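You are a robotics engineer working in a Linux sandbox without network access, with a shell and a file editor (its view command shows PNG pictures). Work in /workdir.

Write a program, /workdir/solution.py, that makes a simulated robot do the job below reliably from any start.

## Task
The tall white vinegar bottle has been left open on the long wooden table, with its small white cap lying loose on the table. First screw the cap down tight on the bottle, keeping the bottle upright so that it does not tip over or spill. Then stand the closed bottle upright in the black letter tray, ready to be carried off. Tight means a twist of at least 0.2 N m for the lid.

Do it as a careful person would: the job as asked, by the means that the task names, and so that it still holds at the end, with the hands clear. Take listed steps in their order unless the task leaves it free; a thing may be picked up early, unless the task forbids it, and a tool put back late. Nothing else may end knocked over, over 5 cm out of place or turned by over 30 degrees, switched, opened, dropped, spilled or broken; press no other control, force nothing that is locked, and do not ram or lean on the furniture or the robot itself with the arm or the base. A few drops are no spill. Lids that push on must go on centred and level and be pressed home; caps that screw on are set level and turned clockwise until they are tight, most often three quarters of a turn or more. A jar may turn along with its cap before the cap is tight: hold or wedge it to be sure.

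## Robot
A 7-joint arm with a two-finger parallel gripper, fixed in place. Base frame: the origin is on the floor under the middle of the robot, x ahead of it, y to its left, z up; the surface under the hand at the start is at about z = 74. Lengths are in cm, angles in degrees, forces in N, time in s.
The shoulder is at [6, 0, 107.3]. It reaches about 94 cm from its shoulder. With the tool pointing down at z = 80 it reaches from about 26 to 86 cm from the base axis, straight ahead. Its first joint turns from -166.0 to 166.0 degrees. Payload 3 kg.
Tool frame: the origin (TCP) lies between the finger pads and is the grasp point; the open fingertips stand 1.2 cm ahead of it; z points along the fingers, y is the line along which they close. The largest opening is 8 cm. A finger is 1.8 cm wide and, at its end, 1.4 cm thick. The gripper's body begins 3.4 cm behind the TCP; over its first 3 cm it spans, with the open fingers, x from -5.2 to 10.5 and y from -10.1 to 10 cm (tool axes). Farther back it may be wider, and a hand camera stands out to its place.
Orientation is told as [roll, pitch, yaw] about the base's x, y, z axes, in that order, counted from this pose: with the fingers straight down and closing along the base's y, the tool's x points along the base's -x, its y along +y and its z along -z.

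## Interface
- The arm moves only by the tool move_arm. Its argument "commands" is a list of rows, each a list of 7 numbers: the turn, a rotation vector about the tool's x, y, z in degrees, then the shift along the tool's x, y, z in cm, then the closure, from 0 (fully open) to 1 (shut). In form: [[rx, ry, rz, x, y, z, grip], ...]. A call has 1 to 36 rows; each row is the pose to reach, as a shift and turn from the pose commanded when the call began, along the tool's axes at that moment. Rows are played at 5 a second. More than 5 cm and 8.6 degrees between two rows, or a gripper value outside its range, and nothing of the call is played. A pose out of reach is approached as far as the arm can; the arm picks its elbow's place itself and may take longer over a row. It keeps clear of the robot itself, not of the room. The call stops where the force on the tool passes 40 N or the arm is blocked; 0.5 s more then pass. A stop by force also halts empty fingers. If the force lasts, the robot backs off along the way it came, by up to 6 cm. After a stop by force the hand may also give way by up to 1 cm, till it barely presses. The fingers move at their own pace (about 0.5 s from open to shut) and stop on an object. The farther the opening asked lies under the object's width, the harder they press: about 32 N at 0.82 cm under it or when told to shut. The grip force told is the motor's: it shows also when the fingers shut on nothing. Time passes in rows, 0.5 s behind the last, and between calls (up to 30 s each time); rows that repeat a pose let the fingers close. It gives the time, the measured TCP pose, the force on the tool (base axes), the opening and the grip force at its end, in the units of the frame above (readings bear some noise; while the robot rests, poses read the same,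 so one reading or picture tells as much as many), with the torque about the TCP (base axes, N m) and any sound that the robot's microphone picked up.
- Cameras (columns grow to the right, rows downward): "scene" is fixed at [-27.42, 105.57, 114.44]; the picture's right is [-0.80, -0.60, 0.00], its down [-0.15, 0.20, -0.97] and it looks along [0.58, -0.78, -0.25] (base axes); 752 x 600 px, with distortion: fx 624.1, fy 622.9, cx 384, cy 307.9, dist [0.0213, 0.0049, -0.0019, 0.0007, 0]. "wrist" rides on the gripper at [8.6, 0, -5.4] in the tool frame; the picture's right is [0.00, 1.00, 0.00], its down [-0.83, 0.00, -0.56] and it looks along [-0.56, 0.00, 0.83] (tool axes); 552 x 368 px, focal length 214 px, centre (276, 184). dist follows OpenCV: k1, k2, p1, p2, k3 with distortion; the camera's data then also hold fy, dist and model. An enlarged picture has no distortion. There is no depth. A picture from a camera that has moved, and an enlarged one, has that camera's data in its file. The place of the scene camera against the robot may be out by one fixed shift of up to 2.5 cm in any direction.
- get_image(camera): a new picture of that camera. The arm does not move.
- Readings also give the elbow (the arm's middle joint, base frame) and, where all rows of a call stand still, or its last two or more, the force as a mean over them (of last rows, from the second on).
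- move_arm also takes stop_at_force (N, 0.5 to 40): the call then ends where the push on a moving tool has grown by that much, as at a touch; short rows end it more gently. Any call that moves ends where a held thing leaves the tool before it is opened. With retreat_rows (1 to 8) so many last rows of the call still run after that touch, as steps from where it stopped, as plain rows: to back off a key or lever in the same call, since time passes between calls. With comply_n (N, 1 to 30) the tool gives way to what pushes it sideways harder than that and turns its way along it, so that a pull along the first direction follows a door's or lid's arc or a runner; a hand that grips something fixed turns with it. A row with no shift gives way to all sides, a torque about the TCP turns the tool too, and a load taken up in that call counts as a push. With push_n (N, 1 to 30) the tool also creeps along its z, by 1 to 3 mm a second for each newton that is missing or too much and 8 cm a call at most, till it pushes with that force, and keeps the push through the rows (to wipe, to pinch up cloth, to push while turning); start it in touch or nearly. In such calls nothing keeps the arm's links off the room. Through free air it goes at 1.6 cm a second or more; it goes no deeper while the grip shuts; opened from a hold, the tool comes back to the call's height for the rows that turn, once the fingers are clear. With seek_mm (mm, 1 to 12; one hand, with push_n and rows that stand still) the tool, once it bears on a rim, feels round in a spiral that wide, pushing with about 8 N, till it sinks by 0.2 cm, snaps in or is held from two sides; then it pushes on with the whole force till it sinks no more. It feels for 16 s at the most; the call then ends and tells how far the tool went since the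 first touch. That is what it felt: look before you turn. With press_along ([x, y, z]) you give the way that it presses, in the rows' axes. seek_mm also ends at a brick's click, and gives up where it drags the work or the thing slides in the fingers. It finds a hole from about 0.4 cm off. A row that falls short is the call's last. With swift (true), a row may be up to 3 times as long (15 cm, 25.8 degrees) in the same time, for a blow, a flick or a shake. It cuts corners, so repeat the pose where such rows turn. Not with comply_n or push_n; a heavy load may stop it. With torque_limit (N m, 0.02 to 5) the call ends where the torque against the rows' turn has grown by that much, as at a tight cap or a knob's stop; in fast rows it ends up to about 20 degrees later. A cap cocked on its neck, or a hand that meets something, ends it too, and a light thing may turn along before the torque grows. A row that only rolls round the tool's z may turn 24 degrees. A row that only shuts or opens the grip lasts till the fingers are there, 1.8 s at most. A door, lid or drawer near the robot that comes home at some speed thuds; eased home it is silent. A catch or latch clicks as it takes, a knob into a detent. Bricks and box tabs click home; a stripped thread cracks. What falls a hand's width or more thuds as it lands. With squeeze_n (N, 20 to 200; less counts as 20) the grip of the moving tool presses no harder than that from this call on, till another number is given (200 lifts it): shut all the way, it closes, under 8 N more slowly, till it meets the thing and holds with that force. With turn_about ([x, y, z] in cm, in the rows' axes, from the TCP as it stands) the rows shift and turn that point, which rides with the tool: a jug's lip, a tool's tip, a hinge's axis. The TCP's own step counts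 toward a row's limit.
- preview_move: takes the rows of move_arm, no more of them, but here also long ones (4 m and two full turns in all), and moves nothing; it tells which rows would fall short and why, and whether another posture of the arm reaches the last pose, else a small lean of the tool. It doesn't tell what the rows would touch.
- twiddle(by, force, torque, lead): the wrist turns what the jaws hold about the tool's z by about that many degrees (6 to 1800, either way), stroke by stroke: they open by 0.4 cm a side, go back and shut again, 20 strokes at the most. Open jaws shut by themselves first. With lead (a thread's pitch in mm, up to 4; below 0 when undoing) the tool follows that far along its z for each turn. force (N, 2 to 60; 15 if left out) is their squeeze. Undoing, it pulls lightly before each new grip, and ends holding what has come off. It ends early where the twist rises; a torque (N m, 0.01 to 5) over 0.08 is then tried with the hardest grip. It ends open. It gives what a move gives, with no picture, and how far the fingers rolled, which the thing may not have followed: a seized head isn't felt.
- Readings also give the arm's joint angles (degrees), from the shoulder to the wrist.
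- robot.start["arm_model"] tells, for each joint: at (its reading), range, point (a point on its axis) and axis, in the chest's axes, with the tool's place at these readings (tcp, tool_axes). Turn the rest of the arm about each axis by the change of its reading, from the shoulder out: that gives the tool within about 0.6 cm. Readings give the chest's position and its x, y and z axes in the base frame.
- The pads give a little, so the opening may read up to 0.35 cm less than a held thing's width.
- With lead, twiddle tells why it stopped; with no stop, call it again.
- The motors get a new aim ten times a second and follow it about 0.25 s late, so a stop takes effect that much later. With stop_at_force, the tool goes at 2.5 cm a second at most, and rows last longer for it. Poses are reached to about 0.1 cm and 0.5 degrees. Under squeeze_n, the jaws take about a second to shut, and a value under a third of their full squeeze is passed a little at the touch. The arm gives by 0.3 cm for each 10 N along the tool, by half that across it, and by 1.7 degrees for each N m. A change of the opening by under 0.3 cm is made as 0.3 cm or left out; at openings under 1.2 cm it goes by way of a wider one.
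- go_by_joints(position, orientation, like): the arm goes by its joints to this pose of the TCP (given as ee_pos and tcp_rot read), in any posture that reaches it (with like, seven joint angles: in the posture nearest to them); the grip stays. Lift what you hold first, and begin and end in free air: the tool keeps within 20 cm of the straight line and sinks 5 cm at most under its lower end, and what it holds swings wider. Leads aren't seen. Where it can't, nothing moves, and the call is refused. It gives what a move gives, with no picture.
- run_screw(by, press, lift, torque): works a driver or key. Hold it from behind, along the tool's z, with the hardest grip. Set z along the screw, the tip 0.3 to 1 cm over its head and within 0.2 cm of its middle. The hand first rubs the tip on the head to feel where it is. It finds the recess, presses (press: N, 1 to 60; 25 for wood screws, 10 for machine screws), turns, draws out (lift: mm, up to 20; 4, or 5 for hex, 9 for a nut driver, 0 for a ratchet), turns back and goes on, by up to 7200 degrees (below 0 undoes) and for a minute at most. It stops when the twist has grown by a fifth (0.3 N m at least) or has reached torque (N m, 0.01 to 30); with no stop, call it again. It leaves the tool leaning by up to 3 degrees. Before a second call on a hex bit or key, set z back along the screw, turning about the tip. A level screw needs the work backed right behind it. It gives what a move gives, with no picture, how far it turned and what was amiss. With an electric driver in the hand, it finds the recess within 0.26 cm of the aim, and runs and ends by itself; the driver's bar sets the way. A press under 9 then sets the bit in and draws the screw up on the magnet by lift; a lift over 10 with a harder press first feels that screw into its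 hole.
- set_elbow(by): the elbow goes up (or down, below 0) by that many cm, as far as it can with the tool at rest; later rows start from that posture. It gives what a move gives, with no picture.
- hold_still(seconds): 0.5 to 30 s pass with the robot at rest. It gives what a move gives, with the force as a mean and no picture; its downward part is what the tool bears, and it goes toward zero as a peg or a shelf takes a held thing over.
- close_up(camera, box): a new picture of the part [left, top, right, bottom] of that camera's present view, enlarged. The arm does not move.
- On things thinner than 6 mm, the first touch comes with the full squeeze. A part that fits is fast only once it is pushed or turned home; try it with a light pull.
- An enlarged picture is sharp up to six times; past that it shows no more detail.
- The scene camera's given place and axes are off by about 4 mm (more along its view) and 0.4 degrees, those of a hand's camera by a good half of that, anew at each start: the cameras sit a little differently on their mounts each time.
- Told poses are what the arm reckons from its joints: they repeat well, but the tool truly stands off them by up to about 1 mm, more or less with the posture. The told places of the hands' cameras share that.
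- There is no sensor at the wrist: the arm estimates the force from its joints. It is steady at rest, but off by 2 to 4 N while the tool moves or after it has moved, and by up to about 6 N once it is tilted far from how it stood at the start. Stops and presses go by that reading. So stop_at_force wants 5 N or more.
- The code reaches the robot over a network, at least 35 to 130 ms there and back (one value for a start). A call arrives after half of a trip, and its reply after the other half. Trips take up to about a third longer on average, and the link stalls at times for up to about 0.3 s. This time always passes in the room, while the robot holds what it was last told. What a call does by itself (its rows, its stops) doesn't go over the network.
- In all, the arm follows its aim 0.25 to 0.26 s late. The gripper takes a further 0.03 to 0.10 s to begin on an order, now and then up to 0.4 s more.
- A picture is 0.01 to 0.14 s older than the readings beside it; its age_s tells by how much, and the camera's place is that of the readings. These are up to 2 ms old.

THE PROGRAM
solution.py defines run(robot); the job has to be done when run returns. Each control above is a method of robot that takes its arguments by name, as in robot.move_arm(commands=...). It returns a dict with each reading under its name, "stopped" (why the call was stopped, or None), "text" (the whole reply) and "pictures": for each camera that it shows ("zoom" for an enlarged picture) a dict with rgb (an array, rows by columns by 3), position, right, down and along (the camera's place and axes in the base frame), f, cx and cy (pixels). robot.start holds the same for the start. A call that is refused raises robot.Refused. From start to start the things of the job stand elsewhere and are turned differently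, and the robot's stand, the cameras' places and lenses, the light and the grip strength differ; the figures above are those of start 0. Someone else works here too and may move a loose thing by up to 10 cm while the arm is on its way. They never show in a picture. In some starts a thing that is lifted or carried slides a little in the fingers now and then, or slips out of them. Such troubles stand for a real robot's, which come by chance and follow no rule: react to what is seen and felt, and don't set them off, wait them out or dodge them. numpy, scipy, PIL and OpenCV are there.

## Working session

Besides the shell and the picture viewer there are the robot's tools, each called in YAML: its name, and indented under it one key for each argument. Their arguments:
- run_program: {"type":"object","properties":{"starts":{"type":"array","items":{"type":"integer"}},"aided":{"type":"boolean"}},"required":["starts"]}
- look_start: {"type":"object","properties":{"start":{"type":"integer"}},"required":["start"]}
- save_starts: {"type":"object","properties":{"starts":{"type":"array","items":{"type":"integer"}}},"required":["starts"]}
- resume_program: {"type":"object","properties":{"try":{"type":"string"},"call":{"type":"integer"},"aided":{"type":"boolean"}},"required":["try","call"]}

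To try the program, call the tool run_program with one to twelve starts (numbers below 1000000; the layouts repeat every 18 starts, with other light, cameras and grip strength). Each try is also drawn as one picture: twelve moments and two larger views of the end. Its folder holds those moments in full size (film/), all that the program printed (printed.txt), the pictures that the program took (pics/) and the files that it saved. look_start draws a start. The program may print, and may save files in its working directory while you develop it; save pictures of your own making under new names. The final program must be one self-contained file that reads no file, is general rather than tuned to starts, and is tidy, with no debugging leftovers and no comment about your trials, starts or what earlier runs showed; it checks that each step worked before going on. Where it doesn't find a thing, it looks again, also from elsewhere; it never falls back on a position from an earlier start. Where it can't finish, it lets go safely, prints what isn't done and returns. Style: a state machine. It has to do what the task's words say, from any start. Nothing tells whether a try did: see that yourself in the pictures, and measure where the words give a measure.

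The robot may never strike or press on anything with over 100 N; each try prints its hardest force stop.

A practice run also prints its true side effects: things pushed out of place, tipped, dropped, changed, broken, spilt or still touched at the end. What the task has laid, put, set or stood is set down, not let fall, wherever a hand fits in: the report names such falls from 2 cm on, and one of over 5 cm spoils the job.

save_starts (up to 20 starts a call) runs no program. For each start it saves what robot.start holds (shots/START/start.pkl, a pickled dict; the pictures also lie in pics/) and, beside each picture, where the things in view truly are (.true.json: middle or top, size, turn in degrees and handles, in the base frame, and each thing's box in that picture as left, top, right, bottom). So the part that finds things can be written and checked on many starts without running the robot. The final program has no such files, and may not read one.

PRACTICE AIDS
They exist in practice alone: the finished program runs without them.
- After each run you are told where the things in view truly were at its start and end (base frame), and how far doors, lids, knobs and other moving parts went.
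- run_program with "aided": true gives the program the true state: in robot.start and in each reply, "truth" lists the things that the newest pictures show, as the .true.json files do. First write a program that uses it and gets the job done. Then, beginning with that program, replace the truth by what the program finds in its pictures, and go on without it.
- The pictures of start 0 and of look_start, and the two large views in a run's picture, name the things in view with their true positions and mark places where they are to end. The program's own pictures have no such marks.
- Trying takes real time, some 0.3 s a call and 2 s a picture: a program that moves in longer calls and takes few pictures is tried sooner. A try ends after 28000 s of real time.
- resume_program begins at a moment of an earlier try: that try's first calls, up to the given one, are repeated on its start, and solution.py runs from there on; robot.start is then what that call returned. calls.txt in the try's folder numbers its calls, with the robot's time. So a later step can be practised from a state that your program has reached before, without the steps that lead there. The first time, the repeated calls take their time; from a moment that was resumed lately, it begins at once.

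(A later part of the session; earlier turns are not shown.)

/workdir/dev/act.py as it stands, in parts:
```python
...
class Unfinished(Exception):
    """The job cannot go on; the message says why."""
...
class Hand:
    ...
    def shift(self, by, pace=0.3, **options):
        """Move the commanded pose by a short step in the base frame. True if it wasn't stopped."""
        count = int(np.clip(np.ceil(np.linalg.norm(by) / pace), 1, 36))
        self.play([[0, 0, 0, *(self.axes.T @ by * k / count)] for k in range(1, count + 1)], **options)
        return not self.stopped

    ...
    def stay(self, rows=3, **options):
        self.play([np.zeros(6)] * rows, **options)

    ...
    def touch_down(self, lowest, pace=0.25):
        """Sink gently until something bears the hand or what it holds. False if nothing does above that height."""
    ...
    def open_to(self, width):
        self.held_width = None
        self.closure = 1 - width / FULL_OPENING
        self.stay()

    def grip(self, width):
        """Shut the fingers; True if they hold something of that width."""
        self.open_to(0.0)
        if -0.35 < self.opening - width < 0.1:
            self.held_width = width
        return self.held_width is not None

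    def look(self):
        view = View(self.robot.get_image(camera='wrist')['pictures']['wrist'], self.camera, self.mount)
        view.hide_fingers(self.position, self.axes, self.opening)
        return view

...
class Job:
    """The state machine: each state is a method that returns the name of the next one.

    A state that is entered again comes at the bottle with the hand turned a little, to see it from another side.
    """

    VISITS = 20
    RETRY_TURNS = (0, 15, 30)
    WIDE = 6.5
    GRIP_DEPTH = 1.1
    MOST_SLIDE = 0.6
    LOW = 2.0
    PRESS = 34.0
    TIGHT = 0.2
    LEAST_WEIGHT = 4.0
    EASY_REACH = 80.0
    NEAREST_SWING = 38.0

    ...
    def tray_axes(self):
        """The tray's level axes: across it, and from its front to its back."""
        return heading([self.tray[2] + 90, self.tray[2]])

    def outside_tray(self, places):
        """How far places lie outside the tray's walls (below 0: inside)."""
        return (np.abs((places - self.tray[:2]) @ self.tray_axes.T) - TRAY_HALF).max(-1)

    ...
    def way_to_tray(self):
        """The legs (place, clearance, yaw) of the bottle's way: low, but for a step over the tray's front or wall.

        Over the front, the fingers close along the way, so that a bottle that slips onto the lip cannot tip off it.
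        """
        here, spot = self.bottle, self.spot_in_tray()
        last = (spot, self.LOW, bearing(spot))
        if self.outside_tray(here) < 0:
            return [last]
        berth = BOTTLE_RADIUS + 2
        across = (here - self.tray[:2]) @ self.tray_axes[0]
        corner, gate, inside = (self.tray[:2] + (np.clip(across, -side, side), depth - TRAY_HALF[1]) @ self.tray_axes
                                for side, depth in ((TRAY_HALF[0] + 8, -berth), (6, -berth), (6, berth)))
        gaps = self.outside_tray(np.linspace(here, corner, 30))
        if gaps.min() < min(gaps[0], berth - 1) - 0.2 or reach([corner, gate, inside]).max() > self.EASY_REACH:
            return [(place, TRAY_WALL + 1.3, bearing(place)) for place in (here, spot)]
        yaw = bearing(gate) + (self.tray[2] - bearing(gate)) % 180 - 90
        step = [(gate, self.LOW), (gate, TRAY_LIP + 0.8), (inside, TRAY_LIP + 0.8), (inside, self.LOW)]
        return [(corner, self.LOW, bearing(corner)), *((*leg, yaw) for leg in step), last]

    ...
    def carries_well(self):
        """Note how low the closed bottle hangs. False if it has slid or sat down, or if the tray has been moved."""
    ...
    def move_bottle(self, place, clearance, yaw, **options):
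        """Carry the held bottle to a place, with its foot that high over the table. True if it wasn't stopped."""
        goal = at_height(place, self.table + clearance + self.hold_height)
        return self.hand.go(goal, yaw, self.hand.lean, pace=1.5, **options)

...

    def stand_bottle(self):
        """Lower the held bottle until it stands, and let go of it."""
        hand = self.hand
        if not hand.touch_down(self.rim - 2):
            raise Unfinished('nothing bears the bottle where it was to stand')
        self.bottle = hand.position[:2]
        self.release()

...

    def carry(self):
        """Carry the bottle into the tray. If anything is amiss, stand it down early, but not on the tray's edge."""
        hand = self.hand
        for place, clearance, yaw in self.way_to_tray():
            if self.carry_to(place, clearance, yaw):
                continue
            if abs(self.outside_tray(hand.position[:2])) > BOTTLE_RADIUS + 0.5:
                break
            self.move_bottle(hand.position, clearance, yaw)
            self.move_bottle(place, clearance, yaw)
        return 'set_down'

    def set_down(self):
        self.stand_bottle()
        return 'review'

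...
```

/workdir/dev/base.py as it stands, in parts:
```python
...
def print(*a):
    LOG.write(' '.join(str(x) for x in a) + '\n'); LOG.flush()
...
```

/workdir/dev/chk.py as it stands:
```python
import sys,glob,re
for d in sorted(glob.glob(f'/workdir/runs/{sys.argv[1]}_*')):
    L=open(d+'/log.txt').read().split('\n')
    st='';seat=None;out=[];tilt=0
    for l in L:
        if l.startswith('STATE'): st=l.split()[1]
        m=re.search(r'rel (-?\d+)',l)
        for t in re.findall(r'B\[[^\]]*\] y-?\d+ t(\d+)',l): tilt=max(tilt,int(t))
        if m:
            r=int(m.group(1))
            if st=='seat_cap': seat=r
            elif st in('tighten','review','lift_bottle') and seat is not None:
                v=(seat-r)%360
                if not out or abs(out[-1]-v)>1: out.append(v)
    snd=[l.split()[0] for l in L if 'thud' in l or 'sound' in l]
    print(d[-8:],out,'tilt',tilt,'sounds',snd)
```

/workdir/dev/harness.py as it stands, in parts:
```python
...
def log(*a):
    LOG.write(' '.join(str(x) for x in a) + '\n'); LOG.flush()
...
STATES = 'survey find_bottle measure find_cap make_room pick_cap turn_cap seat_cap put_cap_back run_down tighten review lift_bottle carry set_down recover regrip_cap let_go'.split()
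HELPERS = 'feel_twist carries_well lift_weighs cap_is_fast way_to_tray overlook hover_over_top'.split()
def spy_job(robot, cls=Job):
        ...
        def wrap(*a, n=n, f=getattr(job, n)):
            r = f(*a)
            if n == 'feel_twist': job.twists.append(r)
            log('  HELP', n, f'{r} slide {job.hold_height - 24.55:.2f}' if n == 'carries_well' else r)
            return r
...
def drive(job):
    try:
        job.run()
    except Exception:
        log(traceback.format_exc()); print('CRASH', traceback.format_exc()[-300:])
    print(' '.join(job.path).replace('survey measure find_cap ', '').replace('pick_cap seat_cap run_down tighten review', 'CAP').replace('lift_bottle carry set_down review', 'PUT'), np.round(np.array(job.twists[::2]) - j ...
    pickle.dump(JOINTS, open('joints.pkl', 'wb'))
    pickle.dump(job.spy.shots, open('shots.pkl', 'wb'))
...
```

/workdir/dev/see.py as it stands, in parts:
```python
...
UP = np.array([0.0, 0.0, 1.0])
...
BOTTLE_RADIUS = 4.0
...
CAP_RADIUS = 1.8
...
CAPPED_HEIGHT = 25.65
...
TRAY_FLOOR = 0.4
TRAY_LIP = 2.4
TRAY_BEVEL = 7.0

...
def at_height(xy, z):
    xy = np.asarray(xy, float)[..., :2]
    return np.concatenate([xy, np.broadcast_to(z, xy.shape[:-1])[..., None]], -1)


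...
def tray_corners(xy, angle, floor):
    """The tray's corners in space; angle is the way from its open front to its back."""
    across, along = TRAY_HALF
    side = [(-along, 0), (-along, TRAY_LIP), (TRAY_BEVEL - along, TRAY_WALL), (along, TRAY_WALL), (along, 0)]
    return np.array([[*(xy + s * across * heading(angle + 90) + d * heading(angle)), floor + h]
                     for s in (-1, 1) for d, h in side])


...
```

run_program:
  starts: [63,64,65,66,67,68,69,70,71,72,73,74]
  aided: true

```text
start 63: the program ran to its end; ended at 204 s after 120 calls; force stops 0; side effects: none; picture: runs/029_start63/film.png
truly, at the start (base frame, cm): white vinegar bottle middle [18.0, 33.5, 86.6], turned 36.0 degrees; outgoing tray middle [16.6, 73.9, 77.0], turned -45.0 degrees
truly, at the end (base frame, cm): white vinegar bottle middle [16.9, 73.7, 87.0], turned -55.0 degrees; outgoing tray middle [16.6, 73.9, 77.0], turned -45.0 degrees; lid middle [16.9, 73.7, 99.2], turned 151.0 degrees
CAP PUT [0.27]

start 64: the program ran to its end; ended at 310 s after 170 calls; force stops 0; side effects: none; picture: runs/029_start64/film.png
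truly, at the start (base frame, cm): white vinegar bottle middle [43.3, 19.6, 86.6], turned 166.0 degrees; outgoing tray middle [25.4, 75.6, 77.0], turned -45.0 degrees
truly, at the end (base frame, cm): white vinegar bottle middle [25.7, 75.5, 87.0], turned 96.0 degrees; outgoing tray middle [25.4, 75.6, 77.0], turned -45.0 degrees; lid middle [25.7, 75.5, 99.2], turned 148.0 degrees
make_room find_cap make_room find_cap CAP PUT [0.29]

start 65: the program ran to its end; ended at 196 s after 116 calls; force stops 0; side effects: none; picture: runs/029_start65/film.png
truly, at the start (base frame, cm): white vinegar bottle middle [28.1, 29.8, 86.6], turned -133.0 degrees; outgoing tray middle [28.5, 71.6, 77.0], turned -45.0 degrees
truly, at the end (base frame, cm): white vinegar bottle middle [28.7, 71.9, 87.0], turned 145.0 degrees; outgoing tray middle [28.5, 71.6, 77.0], turned -45.0 degrees; lid middle [28.7, 71.9, 99.2], turned 144.0 degrees
CAP PUT [0.3]

start 66: the program ran to its end; ended at 207 s after 124 calls; force stops 0; side effects: none; picture: runs/029_start66/film.png
truly, at the start (base frame, cm): white vinegar bottle middle [26.4, 44.8, 86.6], turned 28.0 degrees; outgoing tray middle [22.1, 84.0, 77.0], turned -45.0 degrees; lid middle [46.7, 28.3, 74.8], turned -45.0 degrees
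truly, at the end (base frame, cm): white vinegar bottle middle [21.8, 78.6, 87.0], turned -59.0 degrees; outgoing tray middle [22.1, 84.0, 77.0], turned -45.0 degrees; lid middle [21.8, 78.6, 99.2], turned 149.0 degrees
CAP PUT [0.25]

start 67: the program ran to its end; ended at 195 s after 117 calls; force stops 0; side effects: none; picture: runs/029_start67/film.png
truly, at the start (base frame, cm): white vinegar bottle middle [17.0, 37.8, 86.6], turned -176.0 degrees; outgoing tray middle [17.7, 75.0, 77.0], turned -45.0 degrees; lid middle [43.1, 24.8, 74.8], turned -45.0 degrees
truly, at the end (base frame, cm): white vinegar bottle middle [18.0, 75.0, 87.0], turned 87.0 degrees; outgoing tray middle [17.7, 75.0, 77.0], turned -45.0 degrees; lid middle [18.0, 75.0, 99.2], turned 149.0 degrees
CAP PUT [0.26]

start 68: the program ran to its end; ended at 282 s after 179 calls; force stops 0; side effects: none; picture: runs/029_start68/film.png
truly, at the start (base frame, cm): white vinegar bottle middle [36.9, 26.9, 86.6], turned -80.0 degrees; outgoing tray middle [18.2, 68.4, 77.0], turned -45.0 degrees
truly, at the end (base frame, cm): white vinegar bottle middle [18.4, 69.0, 87.0], turned -178.0 degrees; outgoing tray middle [18.2, 68.4, 77.0], turned -45.0 degrees; lid middle [18.4, 69.0, 99.2], turned 131.0 degrees
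make_room find_cap make_room find_cap CAP PUT PUT [0.25]

start 69: the program ran to its end; ended at 328 s after 203 calls; force stops 0; side effects: none; picture: runs/029_start69/film.png
truly, at the start (base frame, cm): white vinegar bottle middle [54.6, 31.4, 86.6], turned -148.0 degrees; outgoing tray middle [29.9, 78.4, 77.0], turned -48.0 degrees
truly, at the end (base frame, cm): white vinegar bottle middle [29.5, 76.5, 87.0], turned 104.0 degrees; outgoing tray middle [29.9, 78.4, 77.0], turned -48.0 degrees; lid middle [29.5, 76.5, 99.2], turned 126.0 degrees
truly, parts that move: label printer power button slides from 0 (shut) to 2 (open) mm: -0 at the start, -0 to -0 on the way, -0 at the end
make_room recover find_cap make_room recover find_cap make_room find_cap CAP lift_bottle carry set_down recover review PUT [0.33]

start 70: the program ran to its end; ended at 207 s after 122 calls; force stops 0; side effects: none; picture: runs/029_start70/film.png
truly, at the start (base frame, cm): white vinegar bottle middle [24.7, 34.3, 86.6], turned 29.0 degrees; outgoing tray middle [18.9, 76.2, 77.0], turned -45.0 degrees
truly, at the end (base frame, cm): white vinegar bottle middle [18.7, 76.2, 87.0], turned -53.0 degrees; outgoing tray middle [18.9, 76.2, 77.0], turned -45.0 degrees; lid middle [18.7, 76.2, 99.2], turned 150.0 degrees
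CAP PUT [0.3]

start 71: the program ran to its end; ended at 258 s after 147 calls; force stops 0; side effects: none; picture: runs/029_start71/film.png
truly, at the start (base frame, cm): white vinegar bottle middle [36.9, 26.0, 86.6], turned -91.0 degrees; outgoing tray middle [19.0, 69.2, 77.0], turned -45.0 degrees; letter middle [33.8, 49.4, 74.1], turned -48.0 degrees
truly, at the end (base frame, cm): white vinegar bottle middle [19.1, 69.0, 87.0], turned -156.0 degrees; outgoing tray middle [19.0, 69.2, 77.0], turned -45.0 degrees; lid middle [19.1, 69.0, 99.2], turned 153.0 degrees
make_room find_cap CAP PUT [0.29]

start 72: the program ran to its end; ended at 268 s after 164 calls; force stops 0; side effects: vinegar tipped; vinegar was dropped, not set down; picture: runs/029_start72/film.png
truly, at the start (base frame, cm): white vinegar bottle middle [12.3, 34.1, 86.6], turned -58.0 degrees; outgoing tray middle [14.3, 64.5, 77.0], turned -45.0 degrees; lid middle [43.1, 17.7, 74.8], turned -45.0 degrees
truly, at the end (base frame, cm): white vinegar bottle middle [12.9, 66.7, 78.4], turned -14.0 degrees; outgoing tray middle [15.5, 63.5, 77.0], turned -45.0 degrees
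Stopping: cannot see the bottle.
Not done: the bottle is not known to stand in the tray.
survey measure find_bottle measure find_cap CAP lift_bottle set_down review lift_bottle set_down review lift_bottle carry recover review let_go [0.25]

start 73: the program ran to its end; ended at 244 s after 149 calls; force stops 0; side effects: none; picture: runs/029_start73/film.png
truly, at the start (base frame, cm): white vinegar bottle middle [29.5, 35.9, 86.6], turned 109.0 degrees; outgoing tray middle [17.6, 74.9, 77.0], turned -45.0 degrees
truly, at the end (base frame, cm): white vinegar bottle middle [17.7, 74.9, 87.0], turned 31.0 degrees; outgoing tray middle [17.6, 74.9, 77.0], turned -45.0 degrees; lid middle [17.7, 74.9, 99.2], turned 152.0 degrees
make_room find_cap CAP PUT [0.26]

start 74: the program ran to its end; ended at 267 s after 158 calls; force stops 0; side effects: none; picture: runs/029_start74/film.png
truly, at the start (base frame, cm): white vinegar bottle middle [36.8, 23.3, 86.6], turned -97.0 degrees; outgoing tray middle [25.0, 81.6, 77.0], turned -43.0 degrees
truly, at the end (base frame, cm): white vinegar bottle middle [24.7, 78.1, 87.0], turned -174.0 degrees; outgoing tray middle [25.0, 81.6, 77.0], turned -43.0 degrees; lid middle [24.7, 78.1, 99.2], turned 132.0 degrees
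make_room find_cap CAP lift_bottle set_down review PUT [0.21]
```

```bash
cd /workdir; python3 dev/chk.py 029; n=$(grep -n "STATE lift_bottle" runs/029_start72/log.txt | head -1 | cut -d: -f1); sed -n "$((n-2)),$((n+95))p" runs/029_start72/log.txt | cut -c1-250; sed -n 1,40p runs/029_start72/log.txt | cut -c1-200; grep -h "SHORT" runs/029_*/log.txt | cut -c1-160
```

```text
_start63 [247, 271] tilt 0 sounds []
_start64 [247, 270] tilt 0 sounds []
_start65 [247, 270] tilt 1 sounds []
_start66 [245, 270] tilt 0 sounds []
_start67 [247, 270] tilt 0 sounds []
_start68 [247, 270] tilt 1 sounds []
_start69 [248, 270] tilt 1 sounds []
_start70 [246, 270] tilt 1 sounds []
_start71 [248, 271] tilt 1 sounds []
_start72 [248, 272] tilt 90 sounds ['144']
_start73 [245, 269] tilt 0 sounds []
_start74 [247, 270] tilt 2 sounds []
  HELP overlook {'bottle', 'tray'}
  END review -> lift_bottle bottle [12.38 34.5 ] cap [43.1  17.65] tray [14.31 64.77 44.74] table 73.83
STATE lift_bottle
  97 t=166.0 n=10  p=[12.35, 34.41, 105.45] r=[0.2, -19.8, 79.3] F=[-0.2, 0.4, 0.2] Mz=-0.01 o=6.51 g=0.0 q7=-17.7 
  98 close_up  B[12.4, 34.3, 86.6] y-162 t0 L[12.4, 34.3, 98.8] y153 t0 T[14.3, 64.5, 77.0] y-45 t0 rel -45
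  HELP hover_over_top True
  99 t=167.4 n=3  p=[12.41, 34.37, 101.22] r=[-0.1, -20.1, 79.4] F=[-1.1, -1.5, 0.5] Mz=-0.01 o=6.51 g=0.0 q7=-18.8 
  100 t=169.2 n=6  p=[12.39, 34.3, 98.39] r=[-0.1, -20.1, 79.4] F=[-0.9, 1.4, 0.8] Mz=0.04 o=6.51 g=0.0 q7=-19.7 
  101 t=170.6 n=3  p=[12.39, 34.32, 98.49] r=[-0.1, -20.0, 79.4] F=[-0.3, 0.7, 6.1] Mz=0.14 o=3.5 g=23.2 q7=-19.5 
  102 t=172.6 n=7  p=[12.44, 34.3, 100.1] r=[0.0, -19.9, 79.4] F=[-2.2, 0.9, -7.7] Mz=-0.03 o=3.47 g=23.1 q7=-19.2 
  103 t=173.8 n=3  p=[12.43, 34.31, 100.1] r=[0.1, -19.9, 79.4] F=[-2.0, 1.0, -7.7] Mz=-0.03 o=3.47 g=22.8 q7=-19.2 
  HELP lift_weighs True
  104 get_image  B[12.2, 34.2, 87.1] y-162 t1 L[12.4, 34.1, 99.3] y154 t1 T[14.3, 64.5, 77.0] y-45 t0 rel -44
  HELP carries_well False slide 1.40
  END lift_bottle -> set_down bottle [12.43 34.32] cap [43.1  17.65] tray [14.31 64.77 44.74] table 73.83
STATE set_down
  105 t=175.6 n=12 {'stop_at_force': 6} p=[12.38, 34.36, 99.7] r=[0.0, -20.0, 79.4] F=[-2.1, -0.1, -0.3] Mz=-0.01 o=3.47 g=23.3 q7=-19.2 stopped in row 6: the force on the tool changed by as much as was asked; the commanded pose now lies on the ro
  106 t=176.7 n=11 {'stop_at_force': 6} p=[12.4, 34.37, 99.7] r=[0.0, -20.0, 79.4] F=[-1.9, 0.1, 0.2] Mz=-0.04 o=3.47 g=23.4 q7=-19.2 stopped in row 3: the force on the tool changed by as much as was asked; the commanded pose now lies on the ro
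  107 t=178.1 n=3  p=[12.39, 34.37, 99.69] r=[0.0, -20.0, 79.4] F=[-1.4, 0.0, -0.5] Mz=-0.05 o=6.48 g=0.2 q7=-19.2 
  108 t=181.1 n=12 {'stop_at_force': 7} p=[12.43, 34.31, 103.24] r=[0.0, -20.0, 79.4] F=[-0.7, -0.3, 0.2] Mz=-0.1 o=6.48 g=0.0 q7=-18.1 
  END set_down -> review bottle [12.4  34.37] cap [43.1  17.65] tray [14.31 64.77 44.74] table 73.83
STATE review
  109 t=182.3 n=3  p=[12.41, 34.29, 105.09] r=[-0.1, -20.0, 79.4] F=[-1.1, -0.1, -0.4] Mz=-0.02 o=6.48 g=0.1 q7=-17.7 
  110 t=184.9 n=10  p=[12.33, 33.43, 123.84] r=[0.3, 20.1, 79.5] F=[0.0, 1.9, 0.5] Mz=0.14 o=6.48 g=0.1 q7=-9.8 
  111 get_image  B[12.1, 34.1, 86.6] y-161 t0 L[12.1, 34.1, 98.8] y154 t0 T[14.3, 64.5, 77.0] y-45 t0 rel -45
  HELP overlook {'bottle', 'tray'}
  END review -> lift_bottle bottle [12.13 34.33] cap [43.1  17.65] tray [14.13 64.84 47.66] table 73.83
STATE lift_bottle
  112 t=188.2 n=10  p=[12.17, 34.41, 105.47] r=[-0.2, -19.9, 95.3] F=[-0.7, 0.4, 1.8] Mz=0.02 o=6.48 g=0.0 q7=-34.4 
  113 close_up  B[12.1, 34.1, 86.6] y-161 t0 L[12.1, 34.1, 98.8] y154 t0 T[14.3, 64.5, 77.0] y-45 t0 rel -45
  HELP hover_over_top True
  114 t=189.5 n=3  p=[12.17, 34.15, 101.18] r=[0.1, -20.3, 95.2] F=[-1.4, 0.5, 0.8] Mz=0.0 o=6.48 g=0.1 q7=-36.7 
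  115 t=191.3 n=6  p=[12.18, 34.15, 98.34] r=[-0.2, -19.8, 95.3] F=[-0.2, -0.3, 0.8] Mz=0.09 o=6.48 g=0.1 q7=-38.0 
  116 t=192.7 n=3  p=[12.19, 34.19, 98.45] r=[0.0, -19.8, 95.1] F=[-0.7, -0.2, 0.8] Mz=0.13 o=3.56 g=22.7 q7=-38.0 
  117 t=195.2 n=7  p=[12.14, 34.23, 100.16] r=[0.0, -19.7, 95.2] F=[-0.5, -1.1, -7.8] Mz=-0.08 o=3.5 g=22.9 q7=-36.8 
  118 t=196.4 n=3  p=[12.14, 34.23, 100.16] r=[0.0, -19.7, 95.2] F=[-0.3, -1.0, -7.7] Mz=-0.07 o=3.5 g=23.6 q7=-36.8 
  HELP lift_weighs True
  119 get_image  B[12.2, 34.1, 87.1] y-161 t0 L[12.2, 34.1, 99.3] y155 t0 T[14.3, 64.5, 77.0] y-45 t0 rel -44
  HELP carries_well False slide 1.45
  END lift_bottle -> set_down bottle [12.18 34.2 ] cap [43.1  17.65] tray [14.13 64.84 47.66] table 73.83
STATE set_down
  120 t=198.3 n=13 {'stop_at_force': 6} p=[12.18, 34.26, 99.74] r=[0.0, -19.8, 95.1] F=[-0.4, 0.6, -0.3] Mz=-0.05 o=3.5 g=23.0 q7=-37.1 stopped in row 6: the force on the tool changed by as much as was asked; the commanded pose now lies on the ro
  121 t=199.4 n=11 {'stop_at_force': 6} p=[12.21, 34.28, 99.74] r=[0.1, -19.8, 95.1] F=[0.0, 0.2, 0.2] Mz=-0.01 o=3.5 g=22.5 q7=-37.1 stopped in row 2: the force on the tool changed by as much as was asked; the commanded pose now lies on the ro
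  122 t=200.8 n=3  p=[12.14, 34.22, 99.74] r=[0.0, -19.8, 95.1] F=[-0.4, 0.3, 0.1] Mz=-0.01 o=6.51 g=0.0 q7=-37.0 
  123 t=203.8 n=12 {'stop_at_force': 7} p=[12.19, 34.18, 103.24] r=[0.0, -19.8, 95.1] F=[-0.2, 0.9, -0.1] Mz=-0.03 o=6.51 g=0.1 q7=-35.3 
  END set_down -> review bottle [12.21 34.28] cap [43.1  17.65] tray [14.13 64.84 47.66] table 73.83
STATE review
  124 t=205.0 n=3  p=[12.17, 34.19, 105.14] r=[0.0, -19.8, 95.1] F=[-0.8, 0.6, -1.2] Mz=-0.08 o=6.51 g=0.0 q7=-34.5 
  125 t=207.6 n=10  p=[12.06, 33.46, 123.82] r=[-0.2, 20.1, 79.6] F=[0.5, 2.0, 1.3] Mz=0.15 o=6.51 g=0.1 q7=-9.7 
  126 get_image  B[12.3, 34.1, 86.6] y-161 t0 L[12.3, 34.1, 98.8] y155 t0 T[14.3, 64.5, 77.0] y-45 t0 rel -44
  HELP overlook {'bottle', 'tray'}
  END review -> lift_bottle bottle [12.26 34.26] cap [43.1  17.65] tray [13.46 65.94 45.73] table 73.83
STATE lift_bottle
  127 t=211.3 n=12  p=[12.19, 34.33, 105.48] r=[0.1, -20.0, 109.7] F=[0.8, 0.2, 1.4] Mz=0.06 o=6.51 g=0.0 q7=-50.2 
  128 close_up  B[12.3, 34.1, 86.6] y-161 t0 L[12.3, 34.1, 98.8] y155 t0 T[14.3, 64.5, 77.0] y-45 t0 rel -44
  HELP hover_over_top True
  129 t=212.7 n=3  p=[12.36, 34.17, 101.14] r=[0.1, -20.0, 109.7] F=[0.2, 0.7, 0.4] Mz=0.08 o=6.51 g=0.1 q7=-53.0 
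  130 t=214.5 n=6  p=[12.32, 34.24, 98.42] r=[-0.4, -20.2, 109.9] F=[0.4, 1.5, 0.5] Mz=0.02 o=6.51 g=0.2 q7=-55.1 
  131 t=215.9 n=3  p=[12.33, 34.21, 98.52] r=[-0.3, -20.2, 109.9] F=[0.2, -0.3, 2.8] Mz=0.01 o=3.53 g=23.2 q7=-55.2 
  132 t=217.8 n=7  p=[12.3, 34.15, 100.41] r=[-0.2, -20.2, 109.9] F=[-0.2, -0.9, -7.3] Mz=-0.01 o=3.53 g=23.1 q7=-53.5 
  133 t=219.0 n=3  p=[12.31, 34.15, 100.41] r=[-0.2, -20.2, 109.9] F=[-0.5, -0.7, -7.4] Mz=-0.03 o=3.53 g=23.2 q7=-53.5 
  HELP lift_weighs True
  134 get_image  B[12.3, 34.1, 88.5] y-161 t0 L[12.3, 34.1, 100.7] y155 t0 T[14.3, 64.5, 77.0] y-45 t0 rel -44
  HELP carries_well True slide 0.15
  END lift_bottle -> carry bottle [12.33 34.19] cap [43.1  17.65] tray [13.46 65.94 45.73] table 73.83
STATE carry
  HELP way_to_tray [(array([12.3 , 34.95]), 2.0, 79.7842337641965), (array([ 1.7 , 45.28]), 2.0, np.float64(135.73293465837634)), (array([ 1.7 , 45.28]), 3.2, np.float64(135.73293465837634)), (array([10.08, 53.87]), 3.2, np.float64(135.73293465837634
  135 t=221.5 n=8 {'stop_at_force': 6} p=[12.29, 35.04, 100.55] r=[0.2, -20.1, 79.7] F=[-2.8, 0.4, -7.0] Mz=-0.04 o=3.53 g=23.0 q7=-20.4 
  136 get_image  B[12.2, 34.9, 88.7] y169 t0 L[12.3, 34.9, 100.9] y125 t0 T[14.3, 64.5, 77.0] y-45 t0 rel -44
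  HELP carries_well True slide 0.15
  137 t=228.7 n=16 {'stop_at_force': 6} p=[1.77, 45.3, 100.51] r=[-0.2, -20.1, 135.7] F=[0.3, 0.9, -8.1] Mz=0.04 o=3.53 g=22.7 q7=-66.8 
  138 get_image  B[1.8, 45.2, 88.7] y-135 t0 L[1.8, 45.2, 100.9] y-179 t0 T[14.3, 64.5, 77.0] y-45 t0 rel -44
  HELP carries_well True slide 0.15
  139 t=230.3 n=3 {'stop_at_force': 6} p=[1.67, 45.28, 101.74] r=[-0.3, -20.1, 135.7] F=[0.1, -0.2, -7.7] Mz=-0.02 o=3.53 g=22.7 q7=-65.7 
  140 get_image  B[1.7, 45.2, 89.9] y-135 t0 L[1.7, 45.2, 102.1] y-179 t0 T[14.3, 64.5, 77.0] y-45 t0 rel -44
  HELP carries_well True slide 0.15
  141 t=233.3 n=14 {'stop_at_force': 6} p=[4.68, 48.41, 101.77] r=[0.2, -20.2, 135.5] F=[-1.5, 0.4, 0.6] Mz=0.07 o=4.0 g=0.3 q7=-68.4 stopped in row 6: the force on the tool changed by as much as was asked; the commanded pose now lies on the ro
  SHORT 7.7 False stopped in row 6: the force on the tool changed by as much as was asked; the commanded pose now lies on the row's line, as far along as the tool got
  142 get_image  B[4.5, 47.7, 88.5] y-135 t1 L[4.7, 47.9, 100.7] y-180 t1 T[14.3, 64.5, 77.0] y-45 t0 rel -45
  HELP carries_well False slide 1.75
  143 t=234.6 n=3  p=[4.73, 48.42, 103.29] r=[0.1, -20.2, 136.0] F=[-0.5, 2.5, -9.2] Mz=0.02 o=3.47 g=22.9 q7=-67.9 
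  144 t=236.2 n=9  p=[8.68, 52.42, 103.37] r=[0.2, -20.2, 136.0] F=[-0.1, 0.8, 1.2] Mz=0.05 o=0.0 g=17.9 q7=-70.6 stopped in row 6: the held thing left the tool; the commanded pose is now the measured one heard: thud
STATE recover
  145 t=237.8 n=3  p=[8.68, 52.42, 103.36] r=[0.1, -20.2, 136.0] F=[0.4, 1.0, 1.3] Mz=0.07 o=6.51 g=0.0 q7=-70.5 
  146 t=240.8 n=12 {'stop_at_force': 7} p=[8.74, 52.43, 106.86] r=[0.1, -20.2, 136.0] F=[-0.8, 0.1, 0.3] Mz=-0.06 o=6.51 g=0.1 q7=-68.5 
  END recover -> review bottle [ 8.68 52.42] cap [43.1  17.65] tray [13.46 65.94 45.73] table 73.83
STATE review
  147 t=244.2 n=14  p=[8.24, 44.46, 123.85] r=[0.1, 19.9, 87.2] F=[2.3, 1.5, 0.2] Mz=0.08 o=6.51 g=0.1 q7=-2.1 
  148 get_image  B[12.9, 66.7, 78.4] y-14 t90 T[15.5, 63.5, 77.0] y-45 t0
  HELP overlook set()
  149 t=246.0 n=3  p=[8.05, 39.89, 123.85] r=[0.1, 19.9, 87.3] F=[-0.2, 0.5, 0.4] Mz=0.2 o=6.51 g=0.0 q7=-4.7 
  150 get_image  B[12.9, 66.7, 78.4] y-14 t90 T[15.5, 63.5, 77.0] y-45 t0
  HELP overlook set()
  151 t=248.8 n=8  p=[8.91, 55.99, 123.69] r=[-0.4, 20.2, 86.6] F=[0.7, 3.2, 1.3] Mz=0.01 o=6.51 g=0.0 q7=4.9 
  152 get_image  B[12.9, 66.7, 78.4] y-14 t90 T[15.5, 63.5, 77.0] y-45 t0
  HELP overlook set()
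  153 t=252.5 n=12  p=[24.75, 35.37, 123.89] r=[0.3, 20.2, 62.5] F=[0.6, 2.3, 0.1] Mz=0.15 o=6.51 g=0.0 q7=-2.2 
  154 get_image  B[12.9, 66.7, 78.4] y-14 t90 T[15.5, 63.5, 77.0] y-45 t0
STATE survey
  1 t=2.2 n=8  p=[42.82, 15.65, 123.97] r=[0.0, 20.0, 22.8] F=[0.2, -0.5, 0.2] Mz=-0.1 o=8.0 g=0.1 q7=0.0 
  2 get_image  B[12.3, 34.1, 86.6] y-58 t0 T[14.3, 64.5, 77.0] y-45 t0
  HELP overlook {'cap', 'bottle', 'tray'}
  END survey -> measure bottle [13.52 33.75] cap [44.01 17.61] tray [15.51 64.06 45.06] table 74.0
STATE measure
  3 t=6.9 n=17  p=[13.48, 33.63, 110.29] r=[0.1, -0.1, 77.8] F=[-1.7, 1.8, 0.1] Mz=0.06 o=8.0 g=0.0 q7=-14.8 
  4 close_up  B[12.3, 34.1, 86.6] y-58 t0 T[14.3, 64.5, 77.0] y-45 t0
  5 t=8.6 n=4  p=[13.53, 33.79, 104.81] r=[-0.3, 0.2, 77.2] F=[0.8, 1.1, -0.1] Mz=0.13 o=8.0 g=0.1 q7=-14.1 
  6 close_up  B[12.3, 34.1, 86.6] y-58 t0 L[43.1, 17.7, 74.8] y-45 t0 T[14.3, 64.5, 77.0] y-45 t0 rel 13
  7 t=12.8 n=17  p=[13.48, 33.74, 104.82] r=[-0.1, -0.2, 152.6] F=[-0.6, 0.3, -0.5] Mz=0.02 o=8.0 g=0.0 q7=-81.0 
  8 close_up  B[12.3, 34.1, 86.6] y-58 t0 L[43.1, 17.7, 74.8] y-45 t0 T[14.3, 64.5, 77.0] y-45 t0 rel 13
  9 t=14.9 n=6  p=[13.53, 33.71, 106.04] r=[-0.1, -24.8, 152.5] F=[0.1, 1.6, 2.0] Mz=-0.08 o=8.0 g=0.1 q7=-97.2 
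  10 close_up  B[12.3, 34.1, 86.6] y-58 t0 T[14.3, 64.5, 77.0] y-45 t0
  END measure -> find_bottle bottle [13.52 33.75] cap [44.01 17.61] tray [15.51 64.06 45.06] table 74.0
STATE find_bottle
  11 t=19.5 n=19  p=[13.46, 33.25, 123.97] r=[0.3, 19.9, 77.7] F=[0.2, 0.9, -1.0] Mz=0.05 o=8.0 g=0.1 q7=-11.6 
  12 get_image  B[12.3, 34.1, 86.6] y-58 t0 T[14.3, 64.5, 77.0] y-45 t0
  HELP overlook {'cap', 'bottle', 'tray'}
  END find_bottle -> measure bottle [12.86 34.85] cap [43.45 18.49] tray [15.04 64.91 45.09] table 74.0
STATE measure
  13 t=22.2 n=7  p=[12.97, 34.75, 110.33] r=[-0.2, 0.2, 93.6] F=[1.4, -0.3, 0.8] Mz=0.06 o=8.0 g=0.1 q7=-28.2 
  14 close_up  B[12.3, 34.1, 86.6] y-58 t0 T[14.3, 64.5, 77.0] y-45 t0
  15 t=23.9 n=4  p=[12.74, 34.84, 104.75] r=[0.4, 0.1, 93.6] F=[1.1, 0.8, 1.1] Mz=0.08 o=8.0 g=0.1 q7=-28.4 
  16 close_up  B[12.3, 34.1, 86.6] y-58 t0 T[14.3, 64.5, 77.0] y-45 t0
  17 t=28.1 n=17  p=[12.89, 34.89, 104.8] r=[-0.3, 0.4, 168.9] F=[0.2, 0.4, -1.0] Mz=0.11 o=8.0 g=0.2 q7=-95.1 
  18 close_up  B[12.3, 34.1, 86.6] y-58 t0 T[14.3, 64.5, 77.0] y-45 t0
  19 t=30.4 n=7  p=[12.86, 34.86, 106.01] r=[0.1, -25.3, 169.1] F=[1.9, 1.0, 1.6] Mz=0.03 o=8.0 g=0.0 q7=-111.7 
  20 close_up  B[12.3, 34.1, 86.6] y-58 t0 T[14.3, 64.5, 77.0] y-45 t0
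  21 t=34.6 n=17  p=[12.85, 34.83, 104.83] r=[0.1, 0.0, -116.2] F=[0.7, 0.9, 0.2] Mz=0.07 o=8.0 g=0.0 q7=-162.9 
  22 close_up  B[12.3, 34.1, 86.6] y-58 t0 T[14.3, 64.5, 77.0] y-45 t0
  END measure -> find_cap bottle [12.37 34.17] cap [43.45 18.49] tray [15.04 64.91 45.09] table 73.83
STATE find_cap
  23 t=40.1 n=23  p=[27.19, 27.59, 114.29] r=[-0.1, 9.8, 135.1] F=[-0.7, 1.4, 0.1] Mz=0.1 o=8.0 g=0.0 q7=-79.6 
  24 t=45.3 n=23  p=[36.33, 15.1, 123.89] r=[-0.4, 20.1, 26.1] F=[2.1, -0.9, 1.4] Mz=-0.03 o=8.0 g=0.1 q7=-3.0 
  25 get_image  B[12.3, 34.1, 86.6] y-58 t0 T[14.3, 64.5, 77.0] y-45 t0
  HELP overlook {'cap', 'bottle', 'tray'}
  END find_cap -> pick_cap bottle [12.23 34.3 ] cap [43.17 17.83] tray [14.32 64.33 44.64] table 73.83
STATE pick_cap
  26 t=47.4 n=3  p=[36.41, 15.03, 123.89] r=[-0.4, 20.1, 26.1] F=[2.2, -0.6, 1.6] Mz=-0.02 o=6.51 g=0.1 q7=-3.1 
  SHORT 5.0 False stopped in row 14: the force on the tool changed by as much as was asked; the commanded pose now lies on the row's line, as far along as the t
  SHORT 10.2 False stopped in row 6: the force on the tool changed by as much as was asked; the commanded pose now lies on the row's line, as far along as the t
  SHORT 15.4 False stopped in row 4: the force on the tool changed by as much as was asked; the commanded pose now lies on the row's line, as far along as the t
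  SHORT 11.5 False stopped in row 7: the force on the tool changed by as much as was asked; the commanded pose now lies on the row's line, as far along as the t
  SHORT 7.7 False stopped in row 6: the force on the tool changed by as much as was asked; the commanded pose now lies on the row's line, as far along as the to
```

View /workdir/runs/029_start72/film.png

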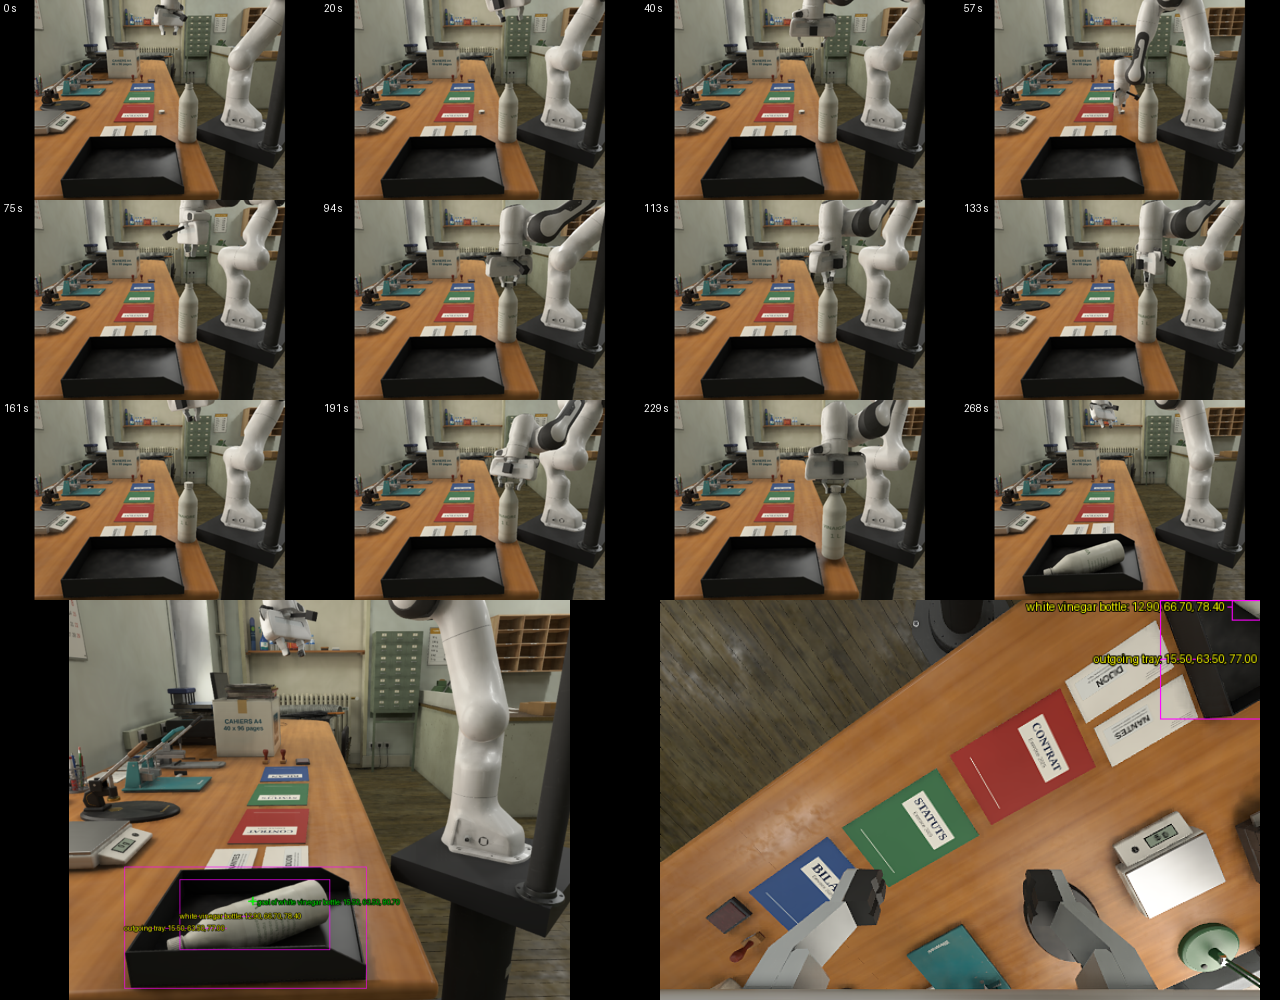

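```bash
cd /workdir && ls runs | awk -F_ '{print $1}' | uniq -c | tr '\n' ' '; echo; cat dev/inject2.py; grep -h -B3 -A1 "carries_well False" runs/0[12]*/log.txt | grep -o "B\[[^]]*\] y[-0-9]* t[0-9]*\|slide [-0-9.]*\| o=[0-9.]*" | paste -sd' ' | sed 's/slide \([-0-9.]*\)/slide \1\n/g' | cut -c1-170 | head -70
```

```text
      1 002       1 003       1 004       1 005       1 006      12 007       1 008       1 009       1 010       1 011       1 012       2 013       1 014       1 015       1 016       3 017      12 018      12 019      12 020      12 021       7 022       7 023       1 024       1 025      10 026       8 027       4 028      12 029 

def run(robot):
    job = spy_job(robot)
    g0 = job.survey
    L = {0: (12, 34), 3: (28, 30), 9: (18, 34), 12: (26, 45), 13: (17, 38), 16: (25, 34), 1: (30, 36), 7: (68, 28)}
    CASE = {0: ('B', -20), 3: ('B', -17.5), 12: ('B', -14.2), 7: ('B', -19), 9: ('A', -20), 13: ('A', -17.5), 16: ('A', -14.2)}
    def survey():
        r = g0(); job.k = min(L, key=lambda k: np.linalg.norm(np.array(L[k]) - job.bottle)); print(job.k, CASE[job.k]); return r
    job.survey = survey
    w0 = job.way_to_tray
    def way():
        legs = w0()
        if CASE[job.k][0] == 'A': legs = [(p, 4.0 if c > 3 else c, bearing(p)) for p, c, y in legs]
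        return legs
    job.way_to_tray = way
    c0 = job.carry_to; done = []
    def carry_to(place, clearance, yaw):
        if clearance > 3 and job.outside_tray(place) < 0 and not done:
            done.append(1); h = job.hand
            along = (place - job.tray[:2]) @ job.tray_axes[1]
            job.move_bottle(place + (CASE[job.k][1] - along) * job.tray_axes[1], clearance, yaw)
            h.look(); log('INJECT')
            job.spy.move_arm(commands=[[0, 0, 0, 0, 0, 0, 1 - 4.1 / 8]] * 3 + [[0, 0, 0, 0, 0, 0, 1.0]] * 1)
            h.stay(1)
            job.carries_well()
            return False
        return c0(place, clearance, yaw)
    job.carry_to = carry_to
    drive(job)
 o=3.33 B[31.2, 41.5, 86.7] y-149 t1 slide 1.50
  o=3.86 B[17.5, 37.5, 86.7] y-62 t2 slide 2.50
  o=4.14 B[32.8, 39.7, 86.7] y34 t2 slide 1.90
  o=3.54 B[19.7, 40.5, 88.6] y63 t1 slide 0.00
  o=3.48 B[19.2, 40.4, 87.0] y62 t2 slide 1.45
  o=3.66 B[16.5, 43.7, 86.6] y66 t0 slide 2.00
  o=3.45 B[16.6, 43.9, 87.1] y66 t1 slide 1.25
 slide 0.05
  o=3.48 B[6.7, 54.3, 86.7] y48 t1 slide -0.30
  o=3.49 B[12.4, 34.0, 87.5] y-160 t0 slide 1.30
 slide 0.05
  o=4.0 B[6.8, 50.9, 88.5] y-113 t1 slide 1.60
  o=3.46  o=3.46  o=3.46 B[9.8, 53.9, 88.7] y-113 t1 slide 1.60
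  o=4.03 B[12.8, 62.3, 87.1] y-117 t1 slide 2.10
  o=3.44  o=3.44 B[23.6, 62.0, 88.5] y-81 t1 slide 1.40
  o=3.44  o=3.44  o=3.44 B[28.6, 65.9, 88.6] y-80 t1 slide 1.45
  o=3.43  o=3.43 B[26.8, 61.3, 88.5] y-56 t1 slide 1.30
  o=3.43  o=3.43  o=3.43 B[32.5, 66.9, 88.6] y-56 t1 slide 1.30
  o=3.55  o=3.55 B[25.5, 75.1, 88.6] y88 t1 slide 0.10
  o=3.97 B[20.8, 36.4, 86.7] y-166 t1 slide 2.15
  o=3.89 B[26.6, 33.6, 86.7] y179 t1 slide -0.75
  o=3.38 B[36.5, 43.0, 86.7] y101 t1 slide 2.45
  o=3.47 B[12.2, 34.2, 87.1] y-162 t1 slide 1.40
  o=3.5 B[12.2, 34.1, 87.1] y-161 t0 slide 1.45
  o=4.0 B[4.5, 47.7, 88.5] y-135 t1 slide 1.75
  o=3.47  o=3.42 B[28.7, 37.7, 86.7] y-175 t2 slide 2.40
```

```bash
cd /workdir/dev && python3 - <<'E'
s=open('see.py').read()
s=s.replace("TRAY_LIP = 2.4\n","TRAY_LIP = 2.0\n")
s=s.replace("(-along, TRAY_LIP), (TRAY_BEVEL","(-along, TRAY_LIP + TRAY_FLOOR), (TRAY_BEVEL")
open('see.py','w').write(s)
s=open('act.py').read()
s=s.replace("GRIP_DEPTH = 1.1","GRIP_DEPTH = 1.4")
s=s.replace("(gate, TRAY_LIP + 0.8), (inside, TRAY_LIP + 0.8)","(gate, TRAY_LIP + 0.7), (inside, TRAY_LIP + 0.7)")
old=s[s.index("    def carry(self):"):s.index("    def set_down(self):")]
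new='''    def carry(self):
        """Carry the bottle into the tray. If anything is amiss, stand it down early, but not on the tray's edge."""
        for place, clearance, yaw in self.way_to_tray():
            for _ in range(self.VISITS):
                if self.carry_to(place, clearance, yaw):
                    break
                if abs(self.outside_tray(self.hand.position[:2])) > BOTTLE_RADIUS + 0.5:
                    return 'set_down'
                self.renew_grip()
                self.move_bottle(self.hand.position, clearance, self.hand.yaw)
            else:
                raise Unfinished("the bottle does not get over the tray's edge")
        return 'set_down'

'''
s=s.replace(old,new)
s=s.replace("""    def stand_bottle(self):""","""    def renew_grip(self):
        \"\"\"Rest the closed bottle on what is under it and grip it deeper, opening so little that it cannot tip.\"\"\"
        hand = self.hand
        slide = max(self.hold_height - CAPPED_HEIGHT + self.GRIP_DEPTH, 0)
        hand.touch_down(self.rim - 2)
        hand.open_to(2 * CAP_RADIUS + 0.4)
        hand.shift(-slide * UP)
        self.hold_height -= slide
        if not hand.grip(2 * CAP_RADIUS):
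            raise Slipped

    def stand_bottle(self):""")
open('act.py','w').write(s)
s=open('harness.py').read()
s=s.replace("job.hold_height - 24.55","job.hold_height - CAPPED_HEIGHT + job.GRIP_DEPTH").replace("overlook hover_over_top'","overlook hover_over_top renew_grip'")
open('harness.py','w').write(s)
open('inject2.py','w').write('''
def run(robot):
    job = spy_job(robot)
    g0 = job.survey
    L = {0: (12, 34), 3: (28, 30), 9: (18, 34), 12: (26, 45), 13: (17, 38), 16: (25, 34), 1: (30, 36), 7: (68, 28)}
    CASE = {0: (-20.5, -17), 3: (-19, -14), 12: (-17.5, -13.5), 7: (-21, -19.5, -15), 9: (-20, -16), 13: (-18, -13), 16: (-14.2, -13), 1: (-16, -14.5)}
    def survey():
        r = g0(); job.k = min(L, key=lambda k: np.linalg.norm(np.array(L[k]) - job.bottle)); print(job.k, CASE[job.k]); job.todo = list(CASE[job.k]); return r
    job.survey = survey
    c0 = job.carry_to
    def carry_to(place, clearance, yaw):
        if clearance > 2.5 and job.outside_tray(place) < 0 and job.todo:
            h = job.hand
            along = (place - job.tray[:2]) @ job.tray_axes[1]
            job.move_bottle(place + (job.todo.pop(0) - along) * job.tray_axes[1], clearance, yaw, stop_at_force=6)
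            h.look(); log('INJECT')
            on = h.axes.T @ at_height(job.tray_axes[1], 0)
            job.spy.move_arm(commands=[[0, 0, 0, *map(float, on * k), 1 - 4.1 / 8] for k in (0.3, 0.6, 0.9, 0.9)] + [[0, 0, 0, *map(float, on * 0.9), 1.0]] * 1)
            h.stay(1)
            job.carries_well()
            return False
        return c0(place, clearance, yaw)
    job.carry_to = carry_to
    drive(job)
''')
E
cat see.py act.py harness.py inject2.py > ../solution.py
```

```text
(no output)
```

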